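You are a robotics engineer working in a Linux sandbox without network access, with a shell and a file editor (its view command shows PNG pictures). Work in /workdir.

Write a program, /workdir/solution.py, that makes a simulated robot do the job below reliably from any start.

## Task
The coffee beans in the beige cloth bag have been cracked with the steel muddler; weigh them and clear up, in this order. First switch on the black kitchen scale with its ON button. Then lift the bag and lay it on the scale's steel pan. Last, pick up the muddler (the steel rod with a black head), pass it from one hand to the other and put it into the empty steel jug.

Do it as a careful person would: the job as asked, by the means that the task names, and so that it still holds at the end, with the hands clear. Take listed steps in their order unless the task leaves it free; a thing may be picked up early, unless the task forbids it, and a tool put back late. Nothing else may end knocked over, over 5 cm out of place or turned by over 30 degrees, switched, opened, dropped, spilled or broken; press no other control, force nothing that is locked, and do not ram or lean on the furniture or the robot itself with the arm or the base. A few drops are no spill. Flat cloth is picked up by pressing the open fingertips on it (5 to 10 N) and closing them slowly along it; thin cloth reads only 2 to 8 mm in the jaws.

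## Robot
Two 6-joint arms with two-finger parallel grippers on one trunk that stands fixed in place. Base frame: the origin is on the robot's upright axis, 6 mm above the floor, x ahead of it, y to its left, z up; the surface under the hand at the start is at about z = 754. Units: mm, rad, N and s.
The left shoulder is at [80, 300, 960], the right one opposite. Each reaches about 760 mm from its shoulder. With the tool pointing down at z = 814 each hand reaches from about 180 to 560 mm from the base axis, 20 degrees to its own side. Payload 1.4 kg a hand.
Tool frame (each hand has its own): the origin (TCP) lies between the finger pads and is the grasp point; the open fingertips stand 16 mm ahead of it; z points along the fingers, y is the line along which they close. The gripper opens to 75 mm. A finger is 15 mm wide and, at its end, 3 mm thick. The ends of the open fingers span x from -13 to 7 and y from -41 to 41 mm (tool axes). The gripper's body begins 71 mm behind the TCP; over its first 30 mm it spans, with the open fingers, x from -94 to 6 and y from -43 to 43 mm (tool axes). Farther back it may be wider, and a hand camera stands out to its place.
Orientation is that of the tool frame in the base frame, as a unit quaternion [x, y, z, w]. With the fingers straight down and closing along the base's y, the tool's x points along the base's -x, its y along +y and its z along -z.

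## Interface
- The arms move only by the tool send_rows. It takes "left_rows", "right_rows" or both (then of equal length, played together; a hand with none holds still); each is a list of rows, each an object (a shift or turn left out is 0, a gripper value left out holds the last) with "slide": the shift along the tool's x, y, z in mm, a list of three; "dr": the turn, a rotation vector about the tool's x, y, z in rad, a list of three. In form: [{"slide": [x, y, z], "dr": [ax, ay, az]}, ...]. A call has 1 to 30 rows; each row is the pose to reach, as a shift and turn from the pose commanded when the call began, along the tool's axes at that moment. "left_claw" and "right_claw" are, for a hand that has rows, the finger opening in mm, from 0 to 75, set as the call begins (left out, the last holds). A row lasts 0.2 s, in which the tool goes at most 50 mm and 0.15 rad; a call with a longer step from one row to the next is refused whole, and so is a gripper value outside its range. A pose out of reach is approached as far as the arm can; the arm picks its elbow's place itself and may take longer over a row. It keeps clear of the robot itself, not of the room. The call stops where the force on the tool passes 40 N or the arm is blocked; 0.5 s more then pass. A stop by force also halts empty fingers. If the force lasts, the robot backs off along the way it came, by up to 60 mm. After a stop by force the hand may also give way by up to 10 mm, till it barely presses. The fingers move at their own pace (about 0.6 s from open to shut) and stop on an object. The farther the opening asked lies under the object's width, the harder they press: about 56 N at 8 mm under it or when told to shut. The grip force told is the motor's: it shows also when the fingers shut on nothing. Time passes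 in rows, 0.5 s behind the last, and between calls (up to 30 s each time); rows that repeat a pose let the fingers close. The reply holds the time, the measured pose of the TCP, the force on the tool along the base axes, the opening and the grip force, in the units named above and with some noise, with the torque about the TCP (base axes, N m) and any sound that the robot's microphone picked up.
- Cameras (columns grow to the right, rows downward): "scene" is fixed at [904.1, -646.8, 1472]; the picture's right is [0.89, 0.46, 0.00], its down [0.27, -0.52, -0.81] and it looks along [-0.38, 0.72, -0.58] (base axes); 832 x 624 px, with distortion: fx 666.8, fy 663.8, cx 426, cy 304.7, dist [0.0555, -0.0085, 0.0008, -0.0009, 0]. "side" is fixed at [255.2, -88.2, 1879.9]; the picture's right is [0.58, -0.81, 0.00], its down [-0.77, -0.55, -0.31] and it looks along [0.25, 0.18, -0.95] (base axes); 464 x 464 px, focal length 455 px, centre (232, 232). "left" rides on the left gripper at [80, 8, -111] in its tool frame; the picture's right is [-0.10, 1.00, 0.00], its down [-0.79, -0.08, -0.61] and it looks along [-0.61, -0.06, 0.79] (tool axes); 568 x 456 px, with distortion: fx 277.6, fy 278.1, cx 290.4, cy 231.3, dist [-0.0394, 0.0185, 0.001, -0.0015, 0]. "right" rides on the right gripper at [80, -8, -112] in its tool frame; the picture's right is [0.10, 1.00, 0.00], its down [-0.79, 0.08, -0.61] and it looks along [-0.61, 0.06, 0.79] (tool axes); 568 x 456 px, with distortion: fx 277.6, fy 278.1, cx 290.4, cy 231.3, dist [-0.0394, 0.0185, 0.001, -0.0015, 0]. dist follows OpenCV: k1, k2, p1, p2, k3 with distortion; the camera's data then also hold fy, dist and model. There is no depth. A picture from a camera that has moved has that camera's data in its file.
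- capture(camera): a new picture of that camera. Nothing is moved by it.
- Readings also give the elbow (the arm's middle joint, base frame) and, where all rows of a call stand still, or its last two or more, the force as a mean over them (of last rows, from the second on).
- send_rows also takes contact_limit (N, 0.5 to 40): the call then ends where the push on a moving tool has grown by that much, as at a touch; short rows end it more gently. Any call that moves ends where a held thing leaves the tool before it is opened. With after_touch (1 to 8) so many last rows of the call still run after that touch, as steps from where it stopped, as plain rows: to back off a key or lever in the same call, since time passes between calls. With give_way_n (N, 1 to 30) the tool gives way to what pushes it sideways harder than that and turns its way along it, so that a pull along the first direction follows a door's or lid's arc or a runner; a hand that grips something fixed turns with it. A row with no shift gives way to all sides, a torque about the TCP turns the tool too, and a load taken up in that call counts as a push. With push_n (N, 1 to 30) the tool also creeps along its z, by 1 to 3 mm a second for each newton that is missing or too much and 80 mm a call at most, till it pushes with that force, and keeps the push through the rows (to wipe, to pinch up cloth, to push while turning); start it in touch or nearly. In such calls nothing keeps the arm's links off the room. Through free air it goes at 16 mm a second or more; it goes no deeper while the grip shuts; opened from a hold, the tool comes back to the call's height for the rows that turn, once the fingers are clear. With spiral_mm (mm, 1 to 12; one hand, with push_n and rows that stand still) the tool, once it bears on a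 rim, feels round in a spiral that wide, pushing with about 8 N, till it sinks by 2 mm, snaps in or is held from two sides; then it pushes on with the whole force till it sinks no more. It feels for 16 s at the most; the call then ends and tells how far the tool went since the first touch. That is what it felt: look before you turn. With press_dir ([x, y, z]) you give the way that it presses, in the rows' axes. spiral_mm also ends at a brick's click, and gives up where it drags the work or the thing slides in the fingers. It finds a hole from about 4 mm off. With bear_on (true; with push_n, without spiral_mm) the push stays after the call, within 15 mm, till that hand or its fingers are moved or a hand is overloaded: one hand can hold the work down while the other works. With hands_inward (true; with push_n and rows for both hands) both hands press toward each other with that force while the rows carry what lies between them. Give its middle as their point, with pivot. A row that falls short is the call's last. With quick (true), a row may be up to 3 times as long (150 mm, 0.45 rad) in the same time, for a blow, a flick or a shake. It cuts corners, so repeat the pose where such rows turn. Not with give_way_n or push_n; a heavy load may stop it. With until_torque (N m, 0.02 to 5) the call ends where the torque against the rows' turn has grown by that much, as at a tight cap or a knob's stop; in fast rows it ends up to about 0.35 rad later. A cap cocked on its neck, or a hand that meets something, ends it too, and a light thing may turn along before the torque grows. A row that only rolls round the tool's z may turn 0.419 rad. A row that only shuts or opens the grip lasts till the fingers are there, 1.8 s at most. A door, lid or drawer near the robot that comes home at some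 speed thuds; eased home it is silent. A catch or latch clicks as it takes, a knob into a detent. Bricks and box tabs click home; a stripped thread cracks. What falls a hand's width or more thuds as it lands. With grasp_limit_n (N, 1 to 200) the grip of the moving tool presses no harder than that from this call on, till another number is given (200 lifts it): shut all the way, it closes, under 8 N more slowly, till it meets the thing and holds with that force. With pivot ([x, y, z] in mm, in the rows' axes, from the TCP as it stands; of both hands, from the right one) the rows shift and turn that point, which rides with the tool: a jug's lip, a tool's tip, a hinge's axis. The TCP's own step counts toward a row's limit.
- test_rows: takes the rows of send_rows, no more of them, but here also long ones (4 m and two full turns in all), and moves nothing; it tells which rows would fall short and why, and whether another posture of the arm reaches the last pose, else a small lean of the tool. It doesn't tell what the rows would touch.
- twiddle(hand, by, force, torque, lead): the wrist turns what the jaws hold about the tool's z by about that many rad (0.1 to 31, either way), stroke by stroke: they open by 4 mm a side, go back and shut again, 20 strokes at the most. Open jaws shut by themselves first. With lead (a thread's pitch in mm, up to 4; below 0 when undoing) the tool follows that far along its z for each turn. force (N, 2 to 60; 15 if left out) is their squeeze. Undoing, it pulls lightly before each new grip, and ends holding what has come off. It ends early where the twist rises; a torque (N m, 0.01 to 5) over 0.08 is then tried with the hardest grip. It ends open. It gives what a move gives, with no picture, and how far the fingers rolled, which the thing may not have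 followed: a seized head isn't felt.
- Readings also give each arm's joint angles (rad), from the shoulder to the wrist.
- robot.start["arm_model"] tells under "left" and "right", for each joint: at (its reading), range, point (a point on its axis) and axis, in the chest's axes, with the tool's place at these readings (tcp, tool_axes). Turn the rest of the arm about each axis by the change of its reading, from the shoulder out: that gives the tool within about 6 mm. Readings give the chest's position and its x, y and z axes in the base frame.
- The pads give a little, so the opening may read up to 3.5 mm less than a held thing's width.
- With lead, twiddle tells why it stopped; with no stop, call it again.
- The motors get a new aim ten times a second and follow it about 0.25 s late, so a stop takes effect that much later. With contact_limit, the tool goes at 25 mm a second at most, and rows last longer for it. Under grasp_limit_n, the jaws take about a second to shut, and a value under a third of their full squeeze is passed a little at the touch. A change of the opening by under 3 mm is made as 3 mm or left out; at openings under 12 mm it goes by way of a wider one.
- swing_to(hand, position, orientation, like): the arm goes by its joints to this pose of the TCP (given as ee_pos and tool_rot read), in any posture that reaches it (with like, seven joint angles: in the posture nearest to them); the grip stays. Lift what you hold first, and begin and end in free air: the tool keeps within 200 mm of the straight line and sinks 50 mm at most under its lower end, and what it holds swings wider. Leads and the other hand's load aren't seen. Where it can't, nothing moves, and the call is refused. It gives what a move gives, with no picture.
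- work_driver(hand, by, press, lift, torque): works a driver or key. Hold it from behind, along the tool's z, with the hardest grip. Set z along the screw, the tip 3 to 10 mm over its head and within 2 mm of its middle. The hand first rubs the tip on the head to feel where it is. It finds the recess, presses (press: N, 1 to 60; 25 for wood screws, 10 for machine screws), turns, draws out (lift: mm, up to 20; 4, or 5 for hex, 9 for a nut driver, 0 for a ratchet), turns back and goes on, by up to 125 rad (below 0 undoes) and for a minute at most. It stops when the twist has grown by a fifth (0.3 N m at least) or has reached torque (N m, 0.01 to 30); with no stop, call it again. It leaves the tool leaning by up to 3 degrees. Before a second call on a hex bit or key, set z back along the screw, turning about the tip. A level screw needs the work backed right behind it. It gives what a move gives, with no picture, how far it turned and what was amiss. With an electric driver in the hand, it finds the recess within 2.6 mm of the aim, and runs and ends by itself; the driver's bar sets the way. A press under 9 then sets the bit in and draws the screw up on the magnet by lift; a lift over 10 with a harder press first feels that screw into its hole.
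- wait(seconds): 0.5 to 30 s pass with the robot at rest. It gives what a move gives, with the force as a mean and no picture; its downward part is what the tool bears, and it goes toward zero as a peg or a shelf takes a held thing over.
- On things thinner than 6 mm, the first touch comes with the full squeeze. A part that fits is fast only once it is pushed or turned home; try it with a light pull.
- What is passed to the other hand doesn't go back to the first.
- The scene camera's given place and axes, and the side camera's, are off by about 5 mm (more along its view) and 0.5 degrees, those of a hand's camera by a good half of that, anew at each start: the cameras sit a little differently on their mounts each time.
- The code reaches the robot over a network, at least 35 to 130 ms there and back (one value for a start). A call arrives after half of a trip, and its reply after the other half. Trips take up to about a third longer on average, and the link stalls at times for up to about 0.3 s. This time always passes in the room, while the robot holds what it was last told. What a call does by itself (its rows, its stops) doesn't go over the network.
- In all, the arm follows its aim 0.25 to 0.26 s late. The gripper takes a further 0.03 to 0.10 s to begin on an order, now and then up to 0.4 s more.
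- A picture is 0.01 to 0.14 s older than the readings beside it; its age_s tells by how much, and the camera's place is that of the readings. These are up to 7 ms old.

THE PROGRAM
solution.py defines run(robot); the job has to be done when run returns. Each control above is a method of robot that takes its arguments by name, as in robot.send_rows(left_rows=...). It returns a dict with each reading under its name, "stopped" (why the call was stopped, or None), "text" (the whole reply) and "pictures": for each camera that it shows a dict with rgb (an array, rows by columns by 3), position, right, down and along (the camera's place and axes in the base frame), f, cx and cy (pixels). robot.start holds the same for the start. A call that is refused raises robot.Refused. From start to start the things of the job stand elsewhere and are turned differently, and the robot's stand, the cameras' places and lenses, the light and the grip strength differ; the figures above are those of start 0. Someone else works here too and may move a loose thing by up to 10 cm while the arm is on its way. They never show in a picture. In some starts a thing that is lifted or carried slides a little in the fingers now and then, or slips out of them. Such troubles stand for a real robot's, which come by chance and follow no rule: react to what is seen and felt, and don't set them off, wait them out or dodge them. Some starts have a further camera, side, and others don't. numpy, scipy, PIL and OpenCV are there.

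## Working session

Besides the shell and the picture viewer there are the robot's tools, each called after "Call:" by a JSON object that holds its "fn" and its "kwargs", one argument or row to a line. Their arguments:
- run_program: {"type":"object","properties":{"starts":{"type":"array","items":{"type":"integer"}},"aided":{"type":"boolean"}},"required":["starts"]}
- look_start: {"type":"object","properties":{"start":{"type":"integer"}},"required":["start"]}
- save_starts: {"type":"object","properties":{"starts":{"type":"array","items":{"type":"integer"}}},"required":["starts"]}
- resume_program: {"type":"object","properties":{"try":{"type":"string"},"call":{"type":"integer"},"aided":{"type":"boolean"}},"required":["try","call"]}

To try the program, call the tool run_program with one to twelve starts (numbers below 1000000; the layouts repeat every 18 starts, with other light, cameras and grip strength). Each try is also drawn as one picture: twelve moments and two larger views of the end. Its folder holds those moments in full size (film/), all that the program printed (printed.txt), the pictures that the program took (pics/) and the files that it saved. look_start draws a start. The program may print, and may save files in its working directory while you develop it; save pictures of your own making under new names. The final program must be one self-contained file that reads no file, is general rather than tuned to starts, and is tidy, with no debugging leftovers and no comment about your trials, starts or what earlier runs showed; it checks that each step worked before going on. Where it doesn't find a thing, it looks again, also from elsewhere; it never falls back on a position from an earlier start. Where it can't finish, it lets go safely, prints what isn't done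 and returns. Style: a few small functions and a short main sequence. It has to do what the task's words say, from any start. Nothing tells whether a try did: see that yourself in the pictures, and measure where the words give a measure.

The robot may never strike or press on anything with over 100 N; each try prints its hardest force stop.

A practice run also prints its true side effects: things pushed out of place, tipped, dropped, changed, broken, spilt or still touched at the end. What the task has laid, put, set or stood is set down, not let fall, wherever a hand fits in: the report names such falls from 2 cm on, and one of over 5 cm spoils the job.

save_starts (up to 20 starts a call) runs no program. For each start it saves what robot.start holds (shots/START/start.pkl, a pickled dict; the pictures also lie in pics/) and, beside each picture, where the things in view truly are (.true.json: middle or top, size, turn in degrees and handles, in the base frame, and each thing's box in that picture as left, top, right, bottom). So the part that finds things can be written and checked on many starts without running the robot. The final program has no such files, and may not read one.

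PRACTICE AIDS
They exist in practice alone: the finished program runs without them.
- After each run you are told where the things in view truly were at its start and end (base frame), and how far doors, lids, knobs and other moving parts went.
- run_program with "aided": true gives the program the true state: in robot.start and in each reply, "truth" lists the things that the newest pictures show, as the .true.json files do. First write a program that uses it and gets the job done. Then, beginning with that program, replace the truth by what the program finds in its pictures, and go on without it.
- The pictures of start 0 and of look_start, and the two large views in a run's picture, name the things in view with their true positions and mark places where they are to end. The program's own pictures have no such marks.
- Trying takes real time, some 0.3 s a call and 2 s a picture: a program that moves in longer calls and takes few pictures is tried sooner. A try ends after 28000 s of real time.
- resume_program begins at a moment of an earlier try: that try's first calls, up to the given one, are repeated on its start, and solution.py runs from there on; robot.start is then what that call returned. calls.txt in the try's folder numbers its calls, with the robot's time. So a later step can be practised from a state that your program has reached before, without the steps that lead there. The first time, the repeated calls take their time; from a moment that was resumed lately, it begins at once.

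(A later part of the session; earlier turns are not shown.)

View /workdir/out/z.png

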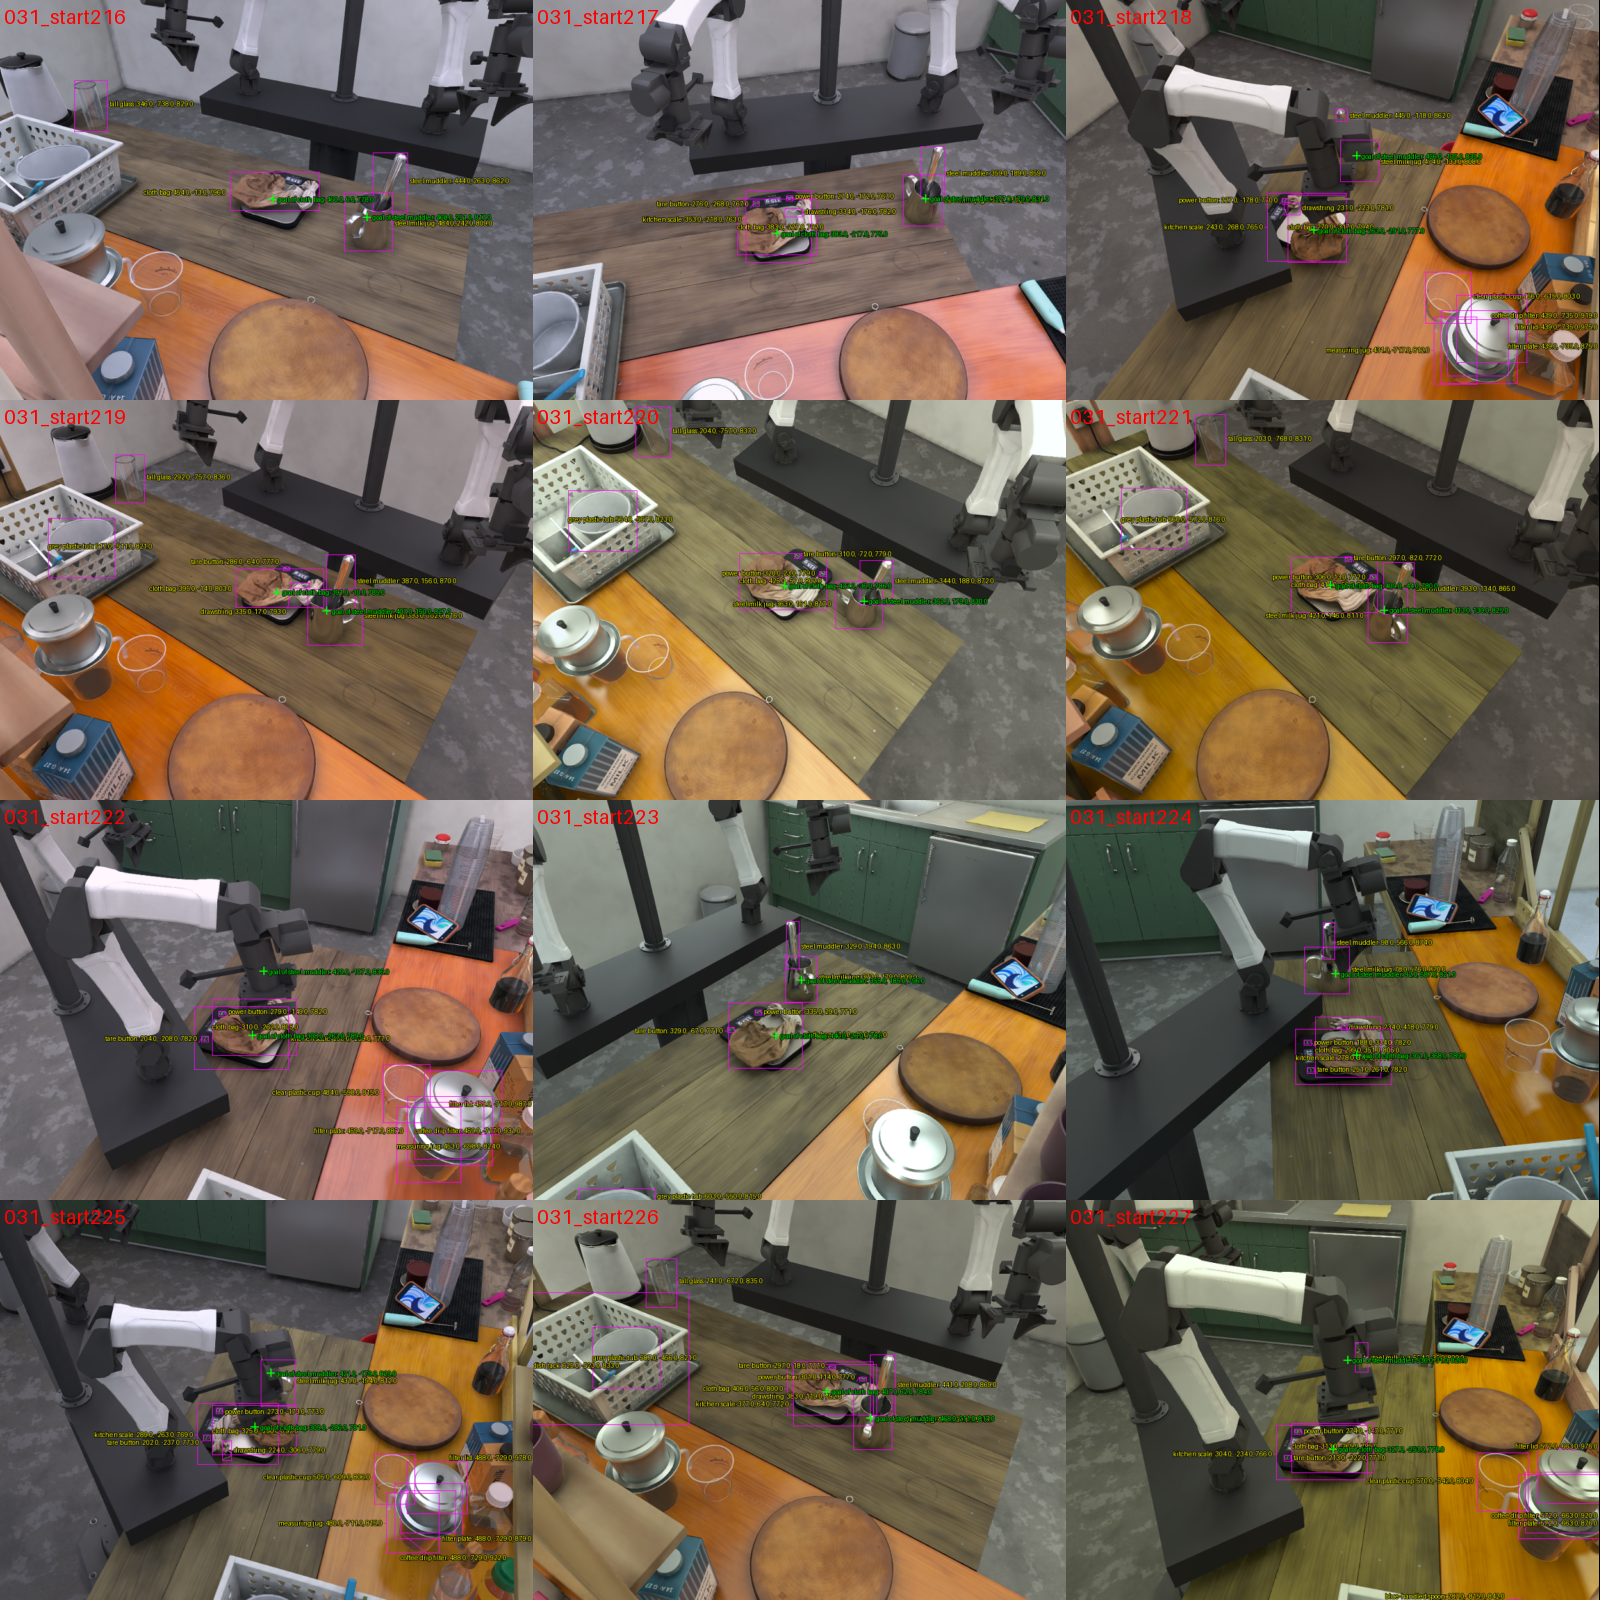

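```bash
cd /workdir/dev && ls && grep -n "unlike" p*.py; cat final.py; wc -l p[0-9]_*.py ../solution.py
```

```text
acc.py
bagev.py
bagv.py
calls.py
crops.py
devtail.py
e1.py
e2.py
e3.py
e4.py
e5.py
ed.py
ev.py
ev2.py
ev3.py
ev4.py
final.py
fric.py
g1.py
g10.py
g11.py
g12.py
g13.py
g14.py
g15.py
g2.py
g3.py
g4.py
g5.py
g6.py
g7.py
g8.py
g9.py
geo.py
h1.py
h10.py
h11.py
h12.py
h13.py
h14.py
h2.py
h3.py
h4.py
h5.py
h6.py
h7.py
h8.py
h9.py
ident.py
ident2.py
ident3.py
ident4.py
ident5.py
ident6.py
ident7.py
inhand.py
k1.py
k2.py
k3.py
k4.py
k5.py
kin.py
lab.py
lay.py
mk.sh
mkdata.py
mock.py
mock2.py
montage.py
off.py
old
ov1.py
ov2.py
p1_kin.py
p2_rig.py
p3_fit.py
p4_find.py
p5_plan.py
p6_look.py
p7_steps.py
refit.py
rel.py
scalefit.py
sh.py
sh2.py
sheet.py
sk.py
sk2.py
stiff.py
t1.py
t2.py
t3.py
t4.py
t5.py
t6.py
tilt.py
tr.py
x0.py
x1.py
x10.py
x11.py
x12.py
x2.py
x3.py
x4.py
x5.py
x6.py
x7.py
x8.py
x8a.py
x9.py
xr.py
zoom.py
p4_find.py:15:def unlike(step):
"""builds the final solution.py"""
import glob,re,py_compile
L=''.join(open(f).read() for f in sorted(glob.glob('/workdir/dev/p[0-9]_*.py'))).split('\n')
L=[l for l in L if not l.endswith('# dev') and not l.strip().startswith('note(')]
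s=re.sub(r'\n{4,}','\n\n\n','\n'.join(L)).rstrip()+'\n'
assert 'note(' not in s and 'record(' not in s
open('/workdir/solution.py','w').write(s); py_compile.compile('/workdir/solution.py',doraise=True)
print(len(s.split('\n')),'lines; long:',[i+1 for i,l in enumerate(s.split('\n')) if len(l)>120])
   141 p1_kin.py
   213 p2_rig.py
   103 p3_fit.py
   134 p4_find.py
   152 p5_plan.py
   143 p6_look.py
   433 p7_steps.py
  1287 ../solution.py
  2606 total
```

```bash
cd /workdir && sed -n 1,420p solution.py
```

```text
"""Switch the scale on, lay the bag on its pan, pass the muddler over and stand it in the jug."""
import cv2
import numpy as np
from scipy.spatial.transform import Rotation

X, Y, Z = 0, 1, 2

# The arms. Joints: swing, shoulder, elbow, wrist pitch, wrist yaw, roll.
SIDES = {"left": 1, "right": -1}
UPPER_ARM, FOREARM, WRIST, HAND, CRANK = 264.0, 252.3, 74.0, 166.3, 43.7
JOINT_LOW = np.array([-2.4, -1.4, 0.15, -1.15, -1.4, -1.95])
JOINT_HIGH = np.array([2.4, 1.95, 2.7, 1.65, 1.4, 1.95])
HOME = np.array([0, 0.466, 1.388, 1.284, 0, 0])
STIFFNESS = np.array([80, 80, 80, 10, 10, 10])  # N m / rad
FRICTION = np.array([3, 9, 6.5, 5.5, 7.5, 5.5]) / 1000  # rad that a joint trails its command
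GIVE = np.array([0, 2.7, 0, 8, 11, 0]) / 1000  # rad / N m
PLAY = np.array([0, 0, 0, 2, 2, 0]) / 1000  # rad
PARK = np.array([0.5, -0.3, 1.76, 1.44, 0, 0])  # the left arm's; the right one's is its mirror image
FINGERTIP = np.array([5.0, 0, 16])
FINGER = ((0, 2, 9, 6), (-8, 4, -12, 12), (-15, 8, -42, 19), (-48, 8, -48, 17))  # balls: x, outward, z, radius
BODY = np.array([  # the hand as balls: tool x, y, z and radius
    [-22, 25, -86, 28], [-22, -25, -86, 28], [-66, 25, -86, 28], [-66, -25, -86, 28],
    [-44, 0, -125, 36], [-44, 0, -166, 42], [80, 0, -111, 25], [35, 0, -135, 12]])
TIPS, FINGERS, LOAD = slice(4), slice(8), slice(16, -4)  # among all the balls of an arm

# What the readings hide, as a mean and a spread. Arm: joint zeros, tilt and shift of its foot, camera mount.
ARM_MEAN = np.r_[0, 0, 0.0045, 0, 0, 0, 0, -0.0196, 0, 0, 0, 2, np.zeros(6)]
ARM_SPREAD = np.r_[0.007, 0.005, 0.007, 0.05, 0.035, 0.045, 0.004, 0.005, 0.002, 1, 1.5, 1.5, [2] * 3, [0.0035] * 3]
CAMERA_SPREAD = np.r_[4, 4, 7, [0.007] * 3]
SLOTS = {"left": slice(0, 18), "right": slice(18, 36), "scene": slice(36, 42), "side": slice(42, 48),
         "scale": slice(48, 52), "jitter": slice(52, 58)}
JITTER = np.r_[[0.6] * 3, [0.002] * 3]

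WORK_HEIGHT = 758.0  # first guess of the table's height, which the cameras correct
CRUISE = 170  # height over the table at which the hands travel
PAN_HEIGHT, BOARD_HEIGHT, MUDDLER_LENGTH = 24.0, 29.0, 210.0
BAR_FRONT, BAR_END, BAR_LOW, BAR_HIGH = 165, 435, 795, 860  # the crossbar on which the arms stand
PRESSES = (7, 14, 22, 30)  # N on the ON button, try by try
LOADS = {  # balls that cover a carried thing: x, y, z, radius
    "bag": np.array([(x, y, 30, 28) for x, y in ((-45, 10), (-30, -25), (0, -40), (38, -25), (45, 20),
                                                 (10, 100), (-35, 128), (-80, 115))]),
    "muddler": np.array([(x, 0, 0, 13) for x in (13, 60, 105, 150, 197)]),
}


# ---------------------------------------------------------------- geometry

def shift(x=0.0, y=0.0, z=0.0):
    offset = np.stack(np.broadcast_arrays(x, y, z), -1)
    frame = np.tile(np.eye(4), offset.shape[:-1] + (1, 1))
    frame[..., :3, 3] = offset
    return frame


def turn(axis, angle):
    frame, i, j = shift(np.zeros(np.shape(angle))), (axis + 1) % 3, (axis + 2) % 3
    frame[..., i, i] = frame[..., j, j] = np.cos(angle)
    frame[..., j, i], frame[..., i, j] = np.sin(angle), -np.sin(angle)
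    return frame


def frame_of(position, rotation):
    frame = shift(*position)
    frame[:3, :3] = rotation
    return frame


def nudge(six):
    """Frame for a shift and a rotation vector."""
    return frame_of(six[:3], cv2.Rodrigues(np.array(six[3:], float))[0])


def place(frame, points):
    """Points (n by 3) of a frame, or of a stack of frames, in the parent frame."""
    return np.asarray(points) @ frame[..., :3, :3].swapaxes(-1, -2) + frame[..., None, :3, 3]


def where(frame):
    return frame[..., :3, 3]


def length(vectors):
    return np.linalg.norm(vectors, axis=-1)


def unit(vectors):
    return vectors / np.maximum(length(vectors), 1e-9)[..., None]


def grid(*axes):
    """All combinations of the values, as one flat array for each axis."""
    return [values.ravel() for values in np.meshgrid(*axes, indexing="ij")]


def pointing(heading, dip, roll=0.0):
    """Tool orientation with the fingers toward a heading, so far below the horizon."""
    return turn(Z, heading) @ turn(Y, np.pi / 2 + dip) @ turn(Z, roll)


# ---------------------------------------------------------------- arm model

def links(side, joints):
    """Frames of the six joints and of the tool, as the motors tell them."""
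    q = np.moveaxis(joints, -1, 0)
    frames = [shift(60, 300 * side, 960) @ turn(Z, q[0])]
    for step in (shift(x=20) @ turn(Y, q[1]), shift(z=UPPER_ARM) @ turn(Y, q[2]),
                 shift(z=FOREARM) @ turn(Y, q[3]), shift(z=WRIST) @ turn(X, q[4]),
                 turn(Z, q[5]), shift(CRANK, 0, HAND)):
        frames.append(frames[-1] @ step)
    return frames


def solve_joints(side, tool):
    """Joint angles for a tool frame; the elbow comes out straight where it is out of reach."""
    wrist = where(tool @ shift(-CRANK, 0, -HAND)) - [60, 300 * side, 960]
    swing = np.arctan2(wrist[..., Y], wrist[..., X])
    rest = turn(Z, -swing) @ tool
    pitch = np.arctan2(rest[..., X, Z], rest[..., Z, Z]) % (2 * np.pi)
    rest = turn(Y, -pitch) @ rest
    yaw = np.arctan2(-rest[..., Y, Z], rest[..., Z, Z])
    rest = turn(X, -yaw) @ rest
    out = length(wrist[..., :2]) - 20 - WRIST * np.sin(pitch)
    up = wrist[..., Z] - WRIST * np.cos(pitch)
    elbow = np.arccos(np.clip((out**2 + up**2 - UPPER_ARM**2 - FOREARM**2) / (2 * UPPER_ARM * FOREARM), -1, 1))
    shoulder = np.arctan2(out, up) - np.arctan2(FOREARM * np.sin(elbow), UPPER_ARM + FOREARM * np.cos(elbow))
    roll = np.arctan2(rest[..., Y, X], rest[..., X, X])
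    return np.stack([swing, shoulder, elbow, pitch - shoulder - elbow, yaw, roll], -1)


def torques(side, joints, force, at=(0, 0, 0)):
    """Joint torques (N m) of a force at a point of the tool."""
    frames = links(side, joints)
    point = where(frames[-1] @ shift(*at))
    return np.stack([(np.cross(point - where(frame), force) * frame[..., :3, axis]).sum(-1)
                     for frame, axis in zip(frames, (Z, Y, Y, Y, X, Z))], -1) / 1000


def sag(side, joints):
    """Give and play of the gears under the hand's weight, which the motors do not see."""
    load = torques(side, joints, [0, 0, -8.8], at=(-35, 0, -120))
    return load * GIVE + np.tanh(load / 0.1) * PLAY


class Trouble(Exception):
    """A step cannot be done."""


class Arm:
    """One arm: true poses from its readings, and moves in joint space."""

    def __init__(self, rig, name):
        self.rig, self.name, self.side = rig, name, SIDES[name]
        self.command = self.joints()
        self.mount = np.linalg.inv(self.told()) @ camera_frame(rig.reply["pictures"][name])
        self.carrying, self.held, self.load = None, None, np.zeros((0, 4))
        self.stale = []  # postures from which another look would tell nothing new

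    def read(self, key):
        return self.rig.reply[f"{self.name}_{key}"]

    def told(self):
        return frame_of(self.read("ee_pos"), Rotation.from_quat(self.read("tool_rot")).as_matrix())

    def joints(self):
        return solve_joints(self.side, self.told())

    def bias(self, errors=None):
        """Error of the joint zeros, and the frame that corrects the arm as a whole."""
        errors = (self.rig.errors if errors is None else errors)[SLOTS[self.name]]
        tilt = nudge(np.r_[0, 0, 0, errors[6:9]])
        home, bent = links(self.side, np.array([HOME, HOME + errors[:6] + sag(self.side, HOME)]))[-1]
        return errors[:6], shift(*(where(home) - where(tilt @ bent) + errors[9:12])) @ tilt

    def frames(self, joints, errors=None):
        zeros, base = self.bias(errors)
        return [base @ frame for frame in links(self.side, joints + zeros + sag(self.side, joints))]

    def tool(self):
        return self.frames(self.joints())[-1]

    def solve(self, tool, slack=0.0):
        """Joint readings at which the tool truly has this frame; NaN where it cannot."""
        zeros, base = self.bias()
        joints = solve_joints(self.side, np.linalg.inv(base) @ tool)
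        reached = joints[..., 2] > 0.01
        joints = joints - zeros - sag(self.side, joints)
        reached &= ((joints > JOINT_LOW - slack) & (joints < JOINT_HIGH + slack)).all(-1)
        return np.where(reached[..., None], joints, np.nan)

    def balls(self, joints, opening=None):
        """Centres and radii of balls that cover the arm's far half, its hand and its load."""
        frames, half = self.frames(joints), (opening or self.read("finger_gap")) / 2
        fingers = [[x, sign * (half + out), z, radius] for x, out, z, radius in FINGER for sign in (1, -1)]
        parts = np.vstack([fingers, BODY, self.load])
        elbow, wrist = where(frames[2]), where(frames[3])
        forearm = np.stack([elbow + (wrist - elbow) * part for part in (0, 0.33, 0.67, 1)], -2)
        return np.concatenate([place(frames[-1], parts[:, :3]), forearm], -2), np.r_[parts[:, 3], [42] * 4]

    def send(self, path, claw=None):
        """Command these joint angles, one row each."""
        for first in range(0, len(path), 30):
            part = np.array(path[first:first + 30])
            steps = np.linalg.inv(links(self.side, self.command)[-1]) @ links(self.side, part)[-1]
            rows = [{"slide": where(step).tolist(), "dr": Rotation.from_matrix(step[:3, :3]).as_rotvec().tolist()}
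                    for step in steps]
            fingers = {} if claw is None else {f"{self.name}_claw": claw}
            try:
                self.rig.reply = self.rig.robot.send_rows(**{f"{self.name}_rows": rows}, **fingers)
            except self.rig.robot.Refused as refusal:
                raise Trouble(str(refusal)) from None
            stop = self.rig.reply["stopped"]
            self.command = self.joints() if stop else part[-1]
            if not stop and "out of reach" in self.rig.reply["text"]:
                stop = f"the {self.name} arm fell short"
                self.recover(12 if claw is None else 0)
            if stop and claw is None:
                if "left the tool" in stop and self.carrying:
                    raise Trouble(f"the {self.release()} slipped out of the {self.name} hand")
                raise Trouble(stop)

    def recover(self, away):
        """Give the arm a known command again after rows that fell short, so far up and away from the body."""
        tool = shift(away, 0, away) @ self.told()
        self.rig.margin += 4
        try:
            self.rig.reply = self.rig.robot.swing_to(hand=self.name, position=where(tool).tolist(),
                                                     orientation=self.read("tool_rot"), like=self.read("joint angles"))
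        except self.rig.robot.Refused:
            tool = self.told()
        self.command = self.joints() if self.rig.reply["stopped"] else solve_joints(self.side, tool)

    def follow(self, *goals, pace=1.0):
        """Move the command through joint goals, at a share of the full pace."""
        if np.isnan(goals).any():
            raise Trouble("out of reach")
        path = [self.command]
        for goal in goals:
            tools = links(self.side, np.linspace(path[-1], goal, 11))[-1]
            far = length(np.diff(where(tools), axis=0)).max() / 35
            turned = length(np.diff(tools[:, :3, :3], axis=0).reshape(-1, 9)).max() / 0.16
            path += list(np.linspace(path[-1], goal, int(10 * max(far, turned) / pace) + 2)[1:])
        self.send(path[1:])

    def grip(self, opening):
        self.send([self.command], claw=opening)

    def hold(self, name, frame):
        """Note that the hand now carries a thing that has this frame."""
        self.carrying, self.held = name, np.linalg.inv(self.tool()) @ frame
        self.load = np.c_[place(self.held, LOADS[name][:, :3]), LOADS[name][:, 3]]
        self.rig.found.pop(name, None)

    def release(self):
        """Note that the hand is empty, and that what it carried is to be looked for below. Returns its name."""
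        name, self.carrying, self.load = self.carrying, None, np.zeros((0, 4))
        if name and name != self.rig.other(self).carrying:
            frame = self.tool() @ self.held
            self.rig.found[name] = np.r_[where(frame)[:2], self.rig.level(name), np.arctan2(frame[Y, X], frame[X, X])]
        return name

    def settle(self, goal, within=1.5):
        """Work the command until friction and load no longer keep the tool off its goal."""
        for _ in range(6):
            miss, lag = goal - self.joints(), self.command - self.joints()
            if length(where(links(self.side, goal)[-1]) - where(self.told())) < within:
                break
            reverse = (miss * lag < 0) & (np.abs(miss) > 0.002)
            self.follow(self.command + miss + reverse * np.sign(miss) * FRICTION)

    def leaning(self, joints, force):
        """The command with which the fingertips, held at these joint angles, press down with a force."""
        return joints + torques(self.side, joints, [0, 0, -force], FINGERTIP) / STIFFNESS


def camera_frame(picture):
    return frame_of(picture["position"], np.column_stack([picture[axis] for axis in ("right", "down", "along")]))


class View:
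    """A picture, and the way from the base frame into it."""

    def __init__(self, rig, name, picture):
        self.rig, self.name, self.picture, self.arm = rig, name, picture, rig.arms.get(name)
        self.told = camera_frame(picture)
        self.image = np.log(picture["rgb"].astype(np.float32) + 12)
        if self.arm:
            self.joints = solve_joints(self.arm.side, self.told @ np.linalg.inv(self.arm.mount))
            self.hide_gripper(self.arm.read("finger_gap") / 2)

    def hide_gripper(self, half):
        parts = [[[x, sign * (half + out), z] for x, out, z in
                  ((9, -2, 19), (9, 5, 19), (-14, -2, 0), (-45, -2, -66), (12, -2, -66), (12, 32, -66), (12, 20, -35))]
                 for sign in (1, -1)]
        parts.append([[x, y, z] for y in (-45, 45) for x, z in ((10, -64), (-30, -71), (-94, -110), (0, -125))])
        mask = np.zeros(self.image.shape[:2], np.uint8)
        for part in parts:
            cv2.fillConvexPoly(mask, cv2.convexHull(self.pixels(part, self.arm.mount).astype(np.int32)), 1)
        self.image[mask > 0] = np.nan

    def frame(self, errors=None):
        errors = self.rig.errors if errors is None else errors
        seat = self.arm.frames(self.joints, errors)[-1] @ self.arm.mount if self.arm else self.told
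        return seat @ nudge(errors[SLOTS[self.name]][-6:] + errors[SLOTS["jitter"]])

    def pixels(self, points, frame=None):
        frame, picture = self.frame() if frame is None else frame, self.picture
        x, y, depth = np.moveaxis((np.asarray(points) - where(frame)) @ frame[:3, :3], -1, 0)
        x, y = np.clip([x, y] / np.maximum(depth, 1e-3), -1.6, 1.6)
        k1, k2, p1, p2, k3 = picture.get("dist", np.zeros(5))
        square = np.minimum(x * x + y * y, 2.0)
        radial = 1 + square * (k1 + square * (k2 + square * k3))
        u = x * radial + 2 * p1 * x * y + p2 * (square + 2 * x * x)
        v = y * radial + p1 * (square + 2 * y * y) + 2 * p2 * x * y
        return np.stack([picture["f"] * u + picture["cx"], picture.get("fy", picture["f"]) * v + picture["cy"]], -1)

    def tone(self, mix, blur):
        """The picture's log colours made into one channel, by weights or by a function, and smoothed."""
        return cv2.GaussianBlur(mix(self.image) if callable(mix) else self.image @ np.float32(mix), (0, 0), blur)


def sample(image, pixels):
    """Values of an image at a 2-D array of pixel positions; NaN outside."""
    return cv2.remap(image, pixels.astype(np.float32), None, cv2.INTER_LINEAR,
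                     borderMode=cv2.BORDER_CONSTANT, borderValue=np.nan)


class Rig:
    """The robot with its latest readings, and what has been learnt about it and the room."""

    def __init__(self, robot):
        self.robot, self.reply = robot, robot.start
        self.errors = np.r_[ARM_MEAN, ARM_MEAN, np.zeros(12), 0, 0, WORK_HEIGHT + PAN_HEIGHT, 0, np.zeros(6)]
        self.doubt = np.diag(np.r_[ARM_SPREAD, ARM_SPREAD, CAMERA_SPREAD, CAMERA_SPREAD, 0, 0, 12, 0, JITTER]**2)
        self.arms = {name: Arm(self, name) for name in SIDES}
        self.fixed = [name for name in ("scene", "side") if name in robot.start["pictures"]]
        self.found = {}  # the things' poses: x, y, z of the foot, and heading
        self.explored = np.array([(60, 300 * side, 0, 300) for side in SIDES.values()])  # ground without tall clutter
        self.sketches, self.presses = dict(SKETCHES), list(PRESSES)
        self.alarms, self.doubted = set(), set()
        self.margin = 5  # mm between a hand and the robot's body
        self.bag_arm = self.cloth = self.taker = self.origin = None

    def look(self, name):
        return View(self, name, self.robot.capture(camera=name)["pictures"][name])

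    @property
    def table(self):
        return self.errors[SLOTS["scale"]][Z] - PAN_HEIGHT

    def level(self, name):
        return self.table + (BOARD_HEIGHT if name == "bag" else 0)

    def other(self, arm):
        return next(other for other in self.arms.values() if other is not arm)


# ---------------------------------------------------------------- seeing

GREY = (1 / 3, 1 / 3, 1 / 3)


def rim(x, y, z, half_x, half_y, corner, count):
    """Edge marks round a rounded rectangle that is brighter than its surroundings.

    A mark is a point, the way to its bright side and the way along its edge."""
    marks = []
    for quarter, signs in enumerate(((1, 1), (-1, 1), (-1, -1), (1, -1))):
        inner = np.array([half_x - corner, half_y - corner, 0])
        for angle in (quarter + np.array([0.125, 0.375, 0.625, 0.875])) * np.pi / 2 if corner else []:
            out = np.array([np.cos(angle), np.sin(angle), 0])
            marks.append((inner * [*signs, 0] + corner * out, out))
        out = np.round([np.cos(quarter * np.pi / 2), np.sin(quarter * np.pi / 2), 0])
        for part in (np.arange(count) + 0.5) / max(count, 1) * 2 - 1:
            marks.append((out * [half_x, half_y, 0] + part * inner * np.cross([0, 0, 1], out), out))
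    return np.array([(point + [x, y, z], -out, np.cross([0, 0, 1], out)) for point, out in marks])


ON_BUTTON = np.array([-108.2, 48, -4.8])
SCALE_MARKS = np.vstack([rim(0, 0, 0, 74.9, 72.8, 26.5, 8), rim(-108.2, 0, -6, 10.6, 23.6, 0, 4),
                         rim(*ON_BUTTON, 8.6, 8.6, 8.6, 0), rim(*ON_BUTTON * [1, -1, 1], 8.6, 8.6, 8.6, 0)])


def standing(x, y, z, heading):
    return shift(x, y, z) @ turn(Z, heading)


def marks_in_picture(view, marks, camera):
    """Pixels of marks, given the camera's frame among them, and the way across each edge."""
    pixels, bright, along = (view.pixels(marks[:, 0] + step, camera) for step in (0, marks[:, 1], marks[:, 2]))
    across = unit((along - pixels)[:, ::-1] * [1, -1])
    return pixels, across * np.sign((across * (bright - pixels)).sum(1))[:, None]


def fit_edges(view, model, mean, doubt, mix=GREY):
    """Fit a model's edges to a picture, starting from a belief about its parameters.

    model(parameters) gives the edge marks and the camera's frame among them.
    Returns the new belief and the share of the marks that lie on an edge."""
    values, axes = np.linalg.eigh(doubt)
    root = axes * np.sqrt(np.maximum(values, 0))

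    def linear(offset):
        pixels, across = marks_in_picture(view, *model(mean + root @ offset))
        moved = [model(mean + root @ offset + column * 0.01) for column in root.T]
        slopes = [(view.pixels(marks[:, 0], camera) - pixels) / 0.01 for marks, camera in moved]
        return pixels, across, np.array(slopes)

    def steps(image, pixels, across, width):
        return np.nan_to_num(sample(image, pixels + across * width) - sample(image, pixels - across * width))

    random, offset = np.random.default_rng(0), np.zeros(len(mean))
    for spread, blur in ((1.2, 3.0), (0.4, 2.0), (0.15, 1.2)):
        pixels, across, slopes = linear(offset)
        trials = random.normal(size=(8000, len(mean))) * spread * random.uniform(0.2, 1, (8000, 1))
        contrast = steps(view.tone(mix, blur), pixels + np.tensordot(trials, slopes, 1), across, blur)
        offset = offset + trials[np.tanh(contrast / 0.3).sum(1).argmax()]
    image = view.tone(mix, 0.7)
    for reach in (6, 4, 2.5, 2):
        pixels, across, slopes = linear(offset)
        slopes, search = (slopes * across).sum(-1), np.arange(-reach, reach + 0.1, 0.25)
```

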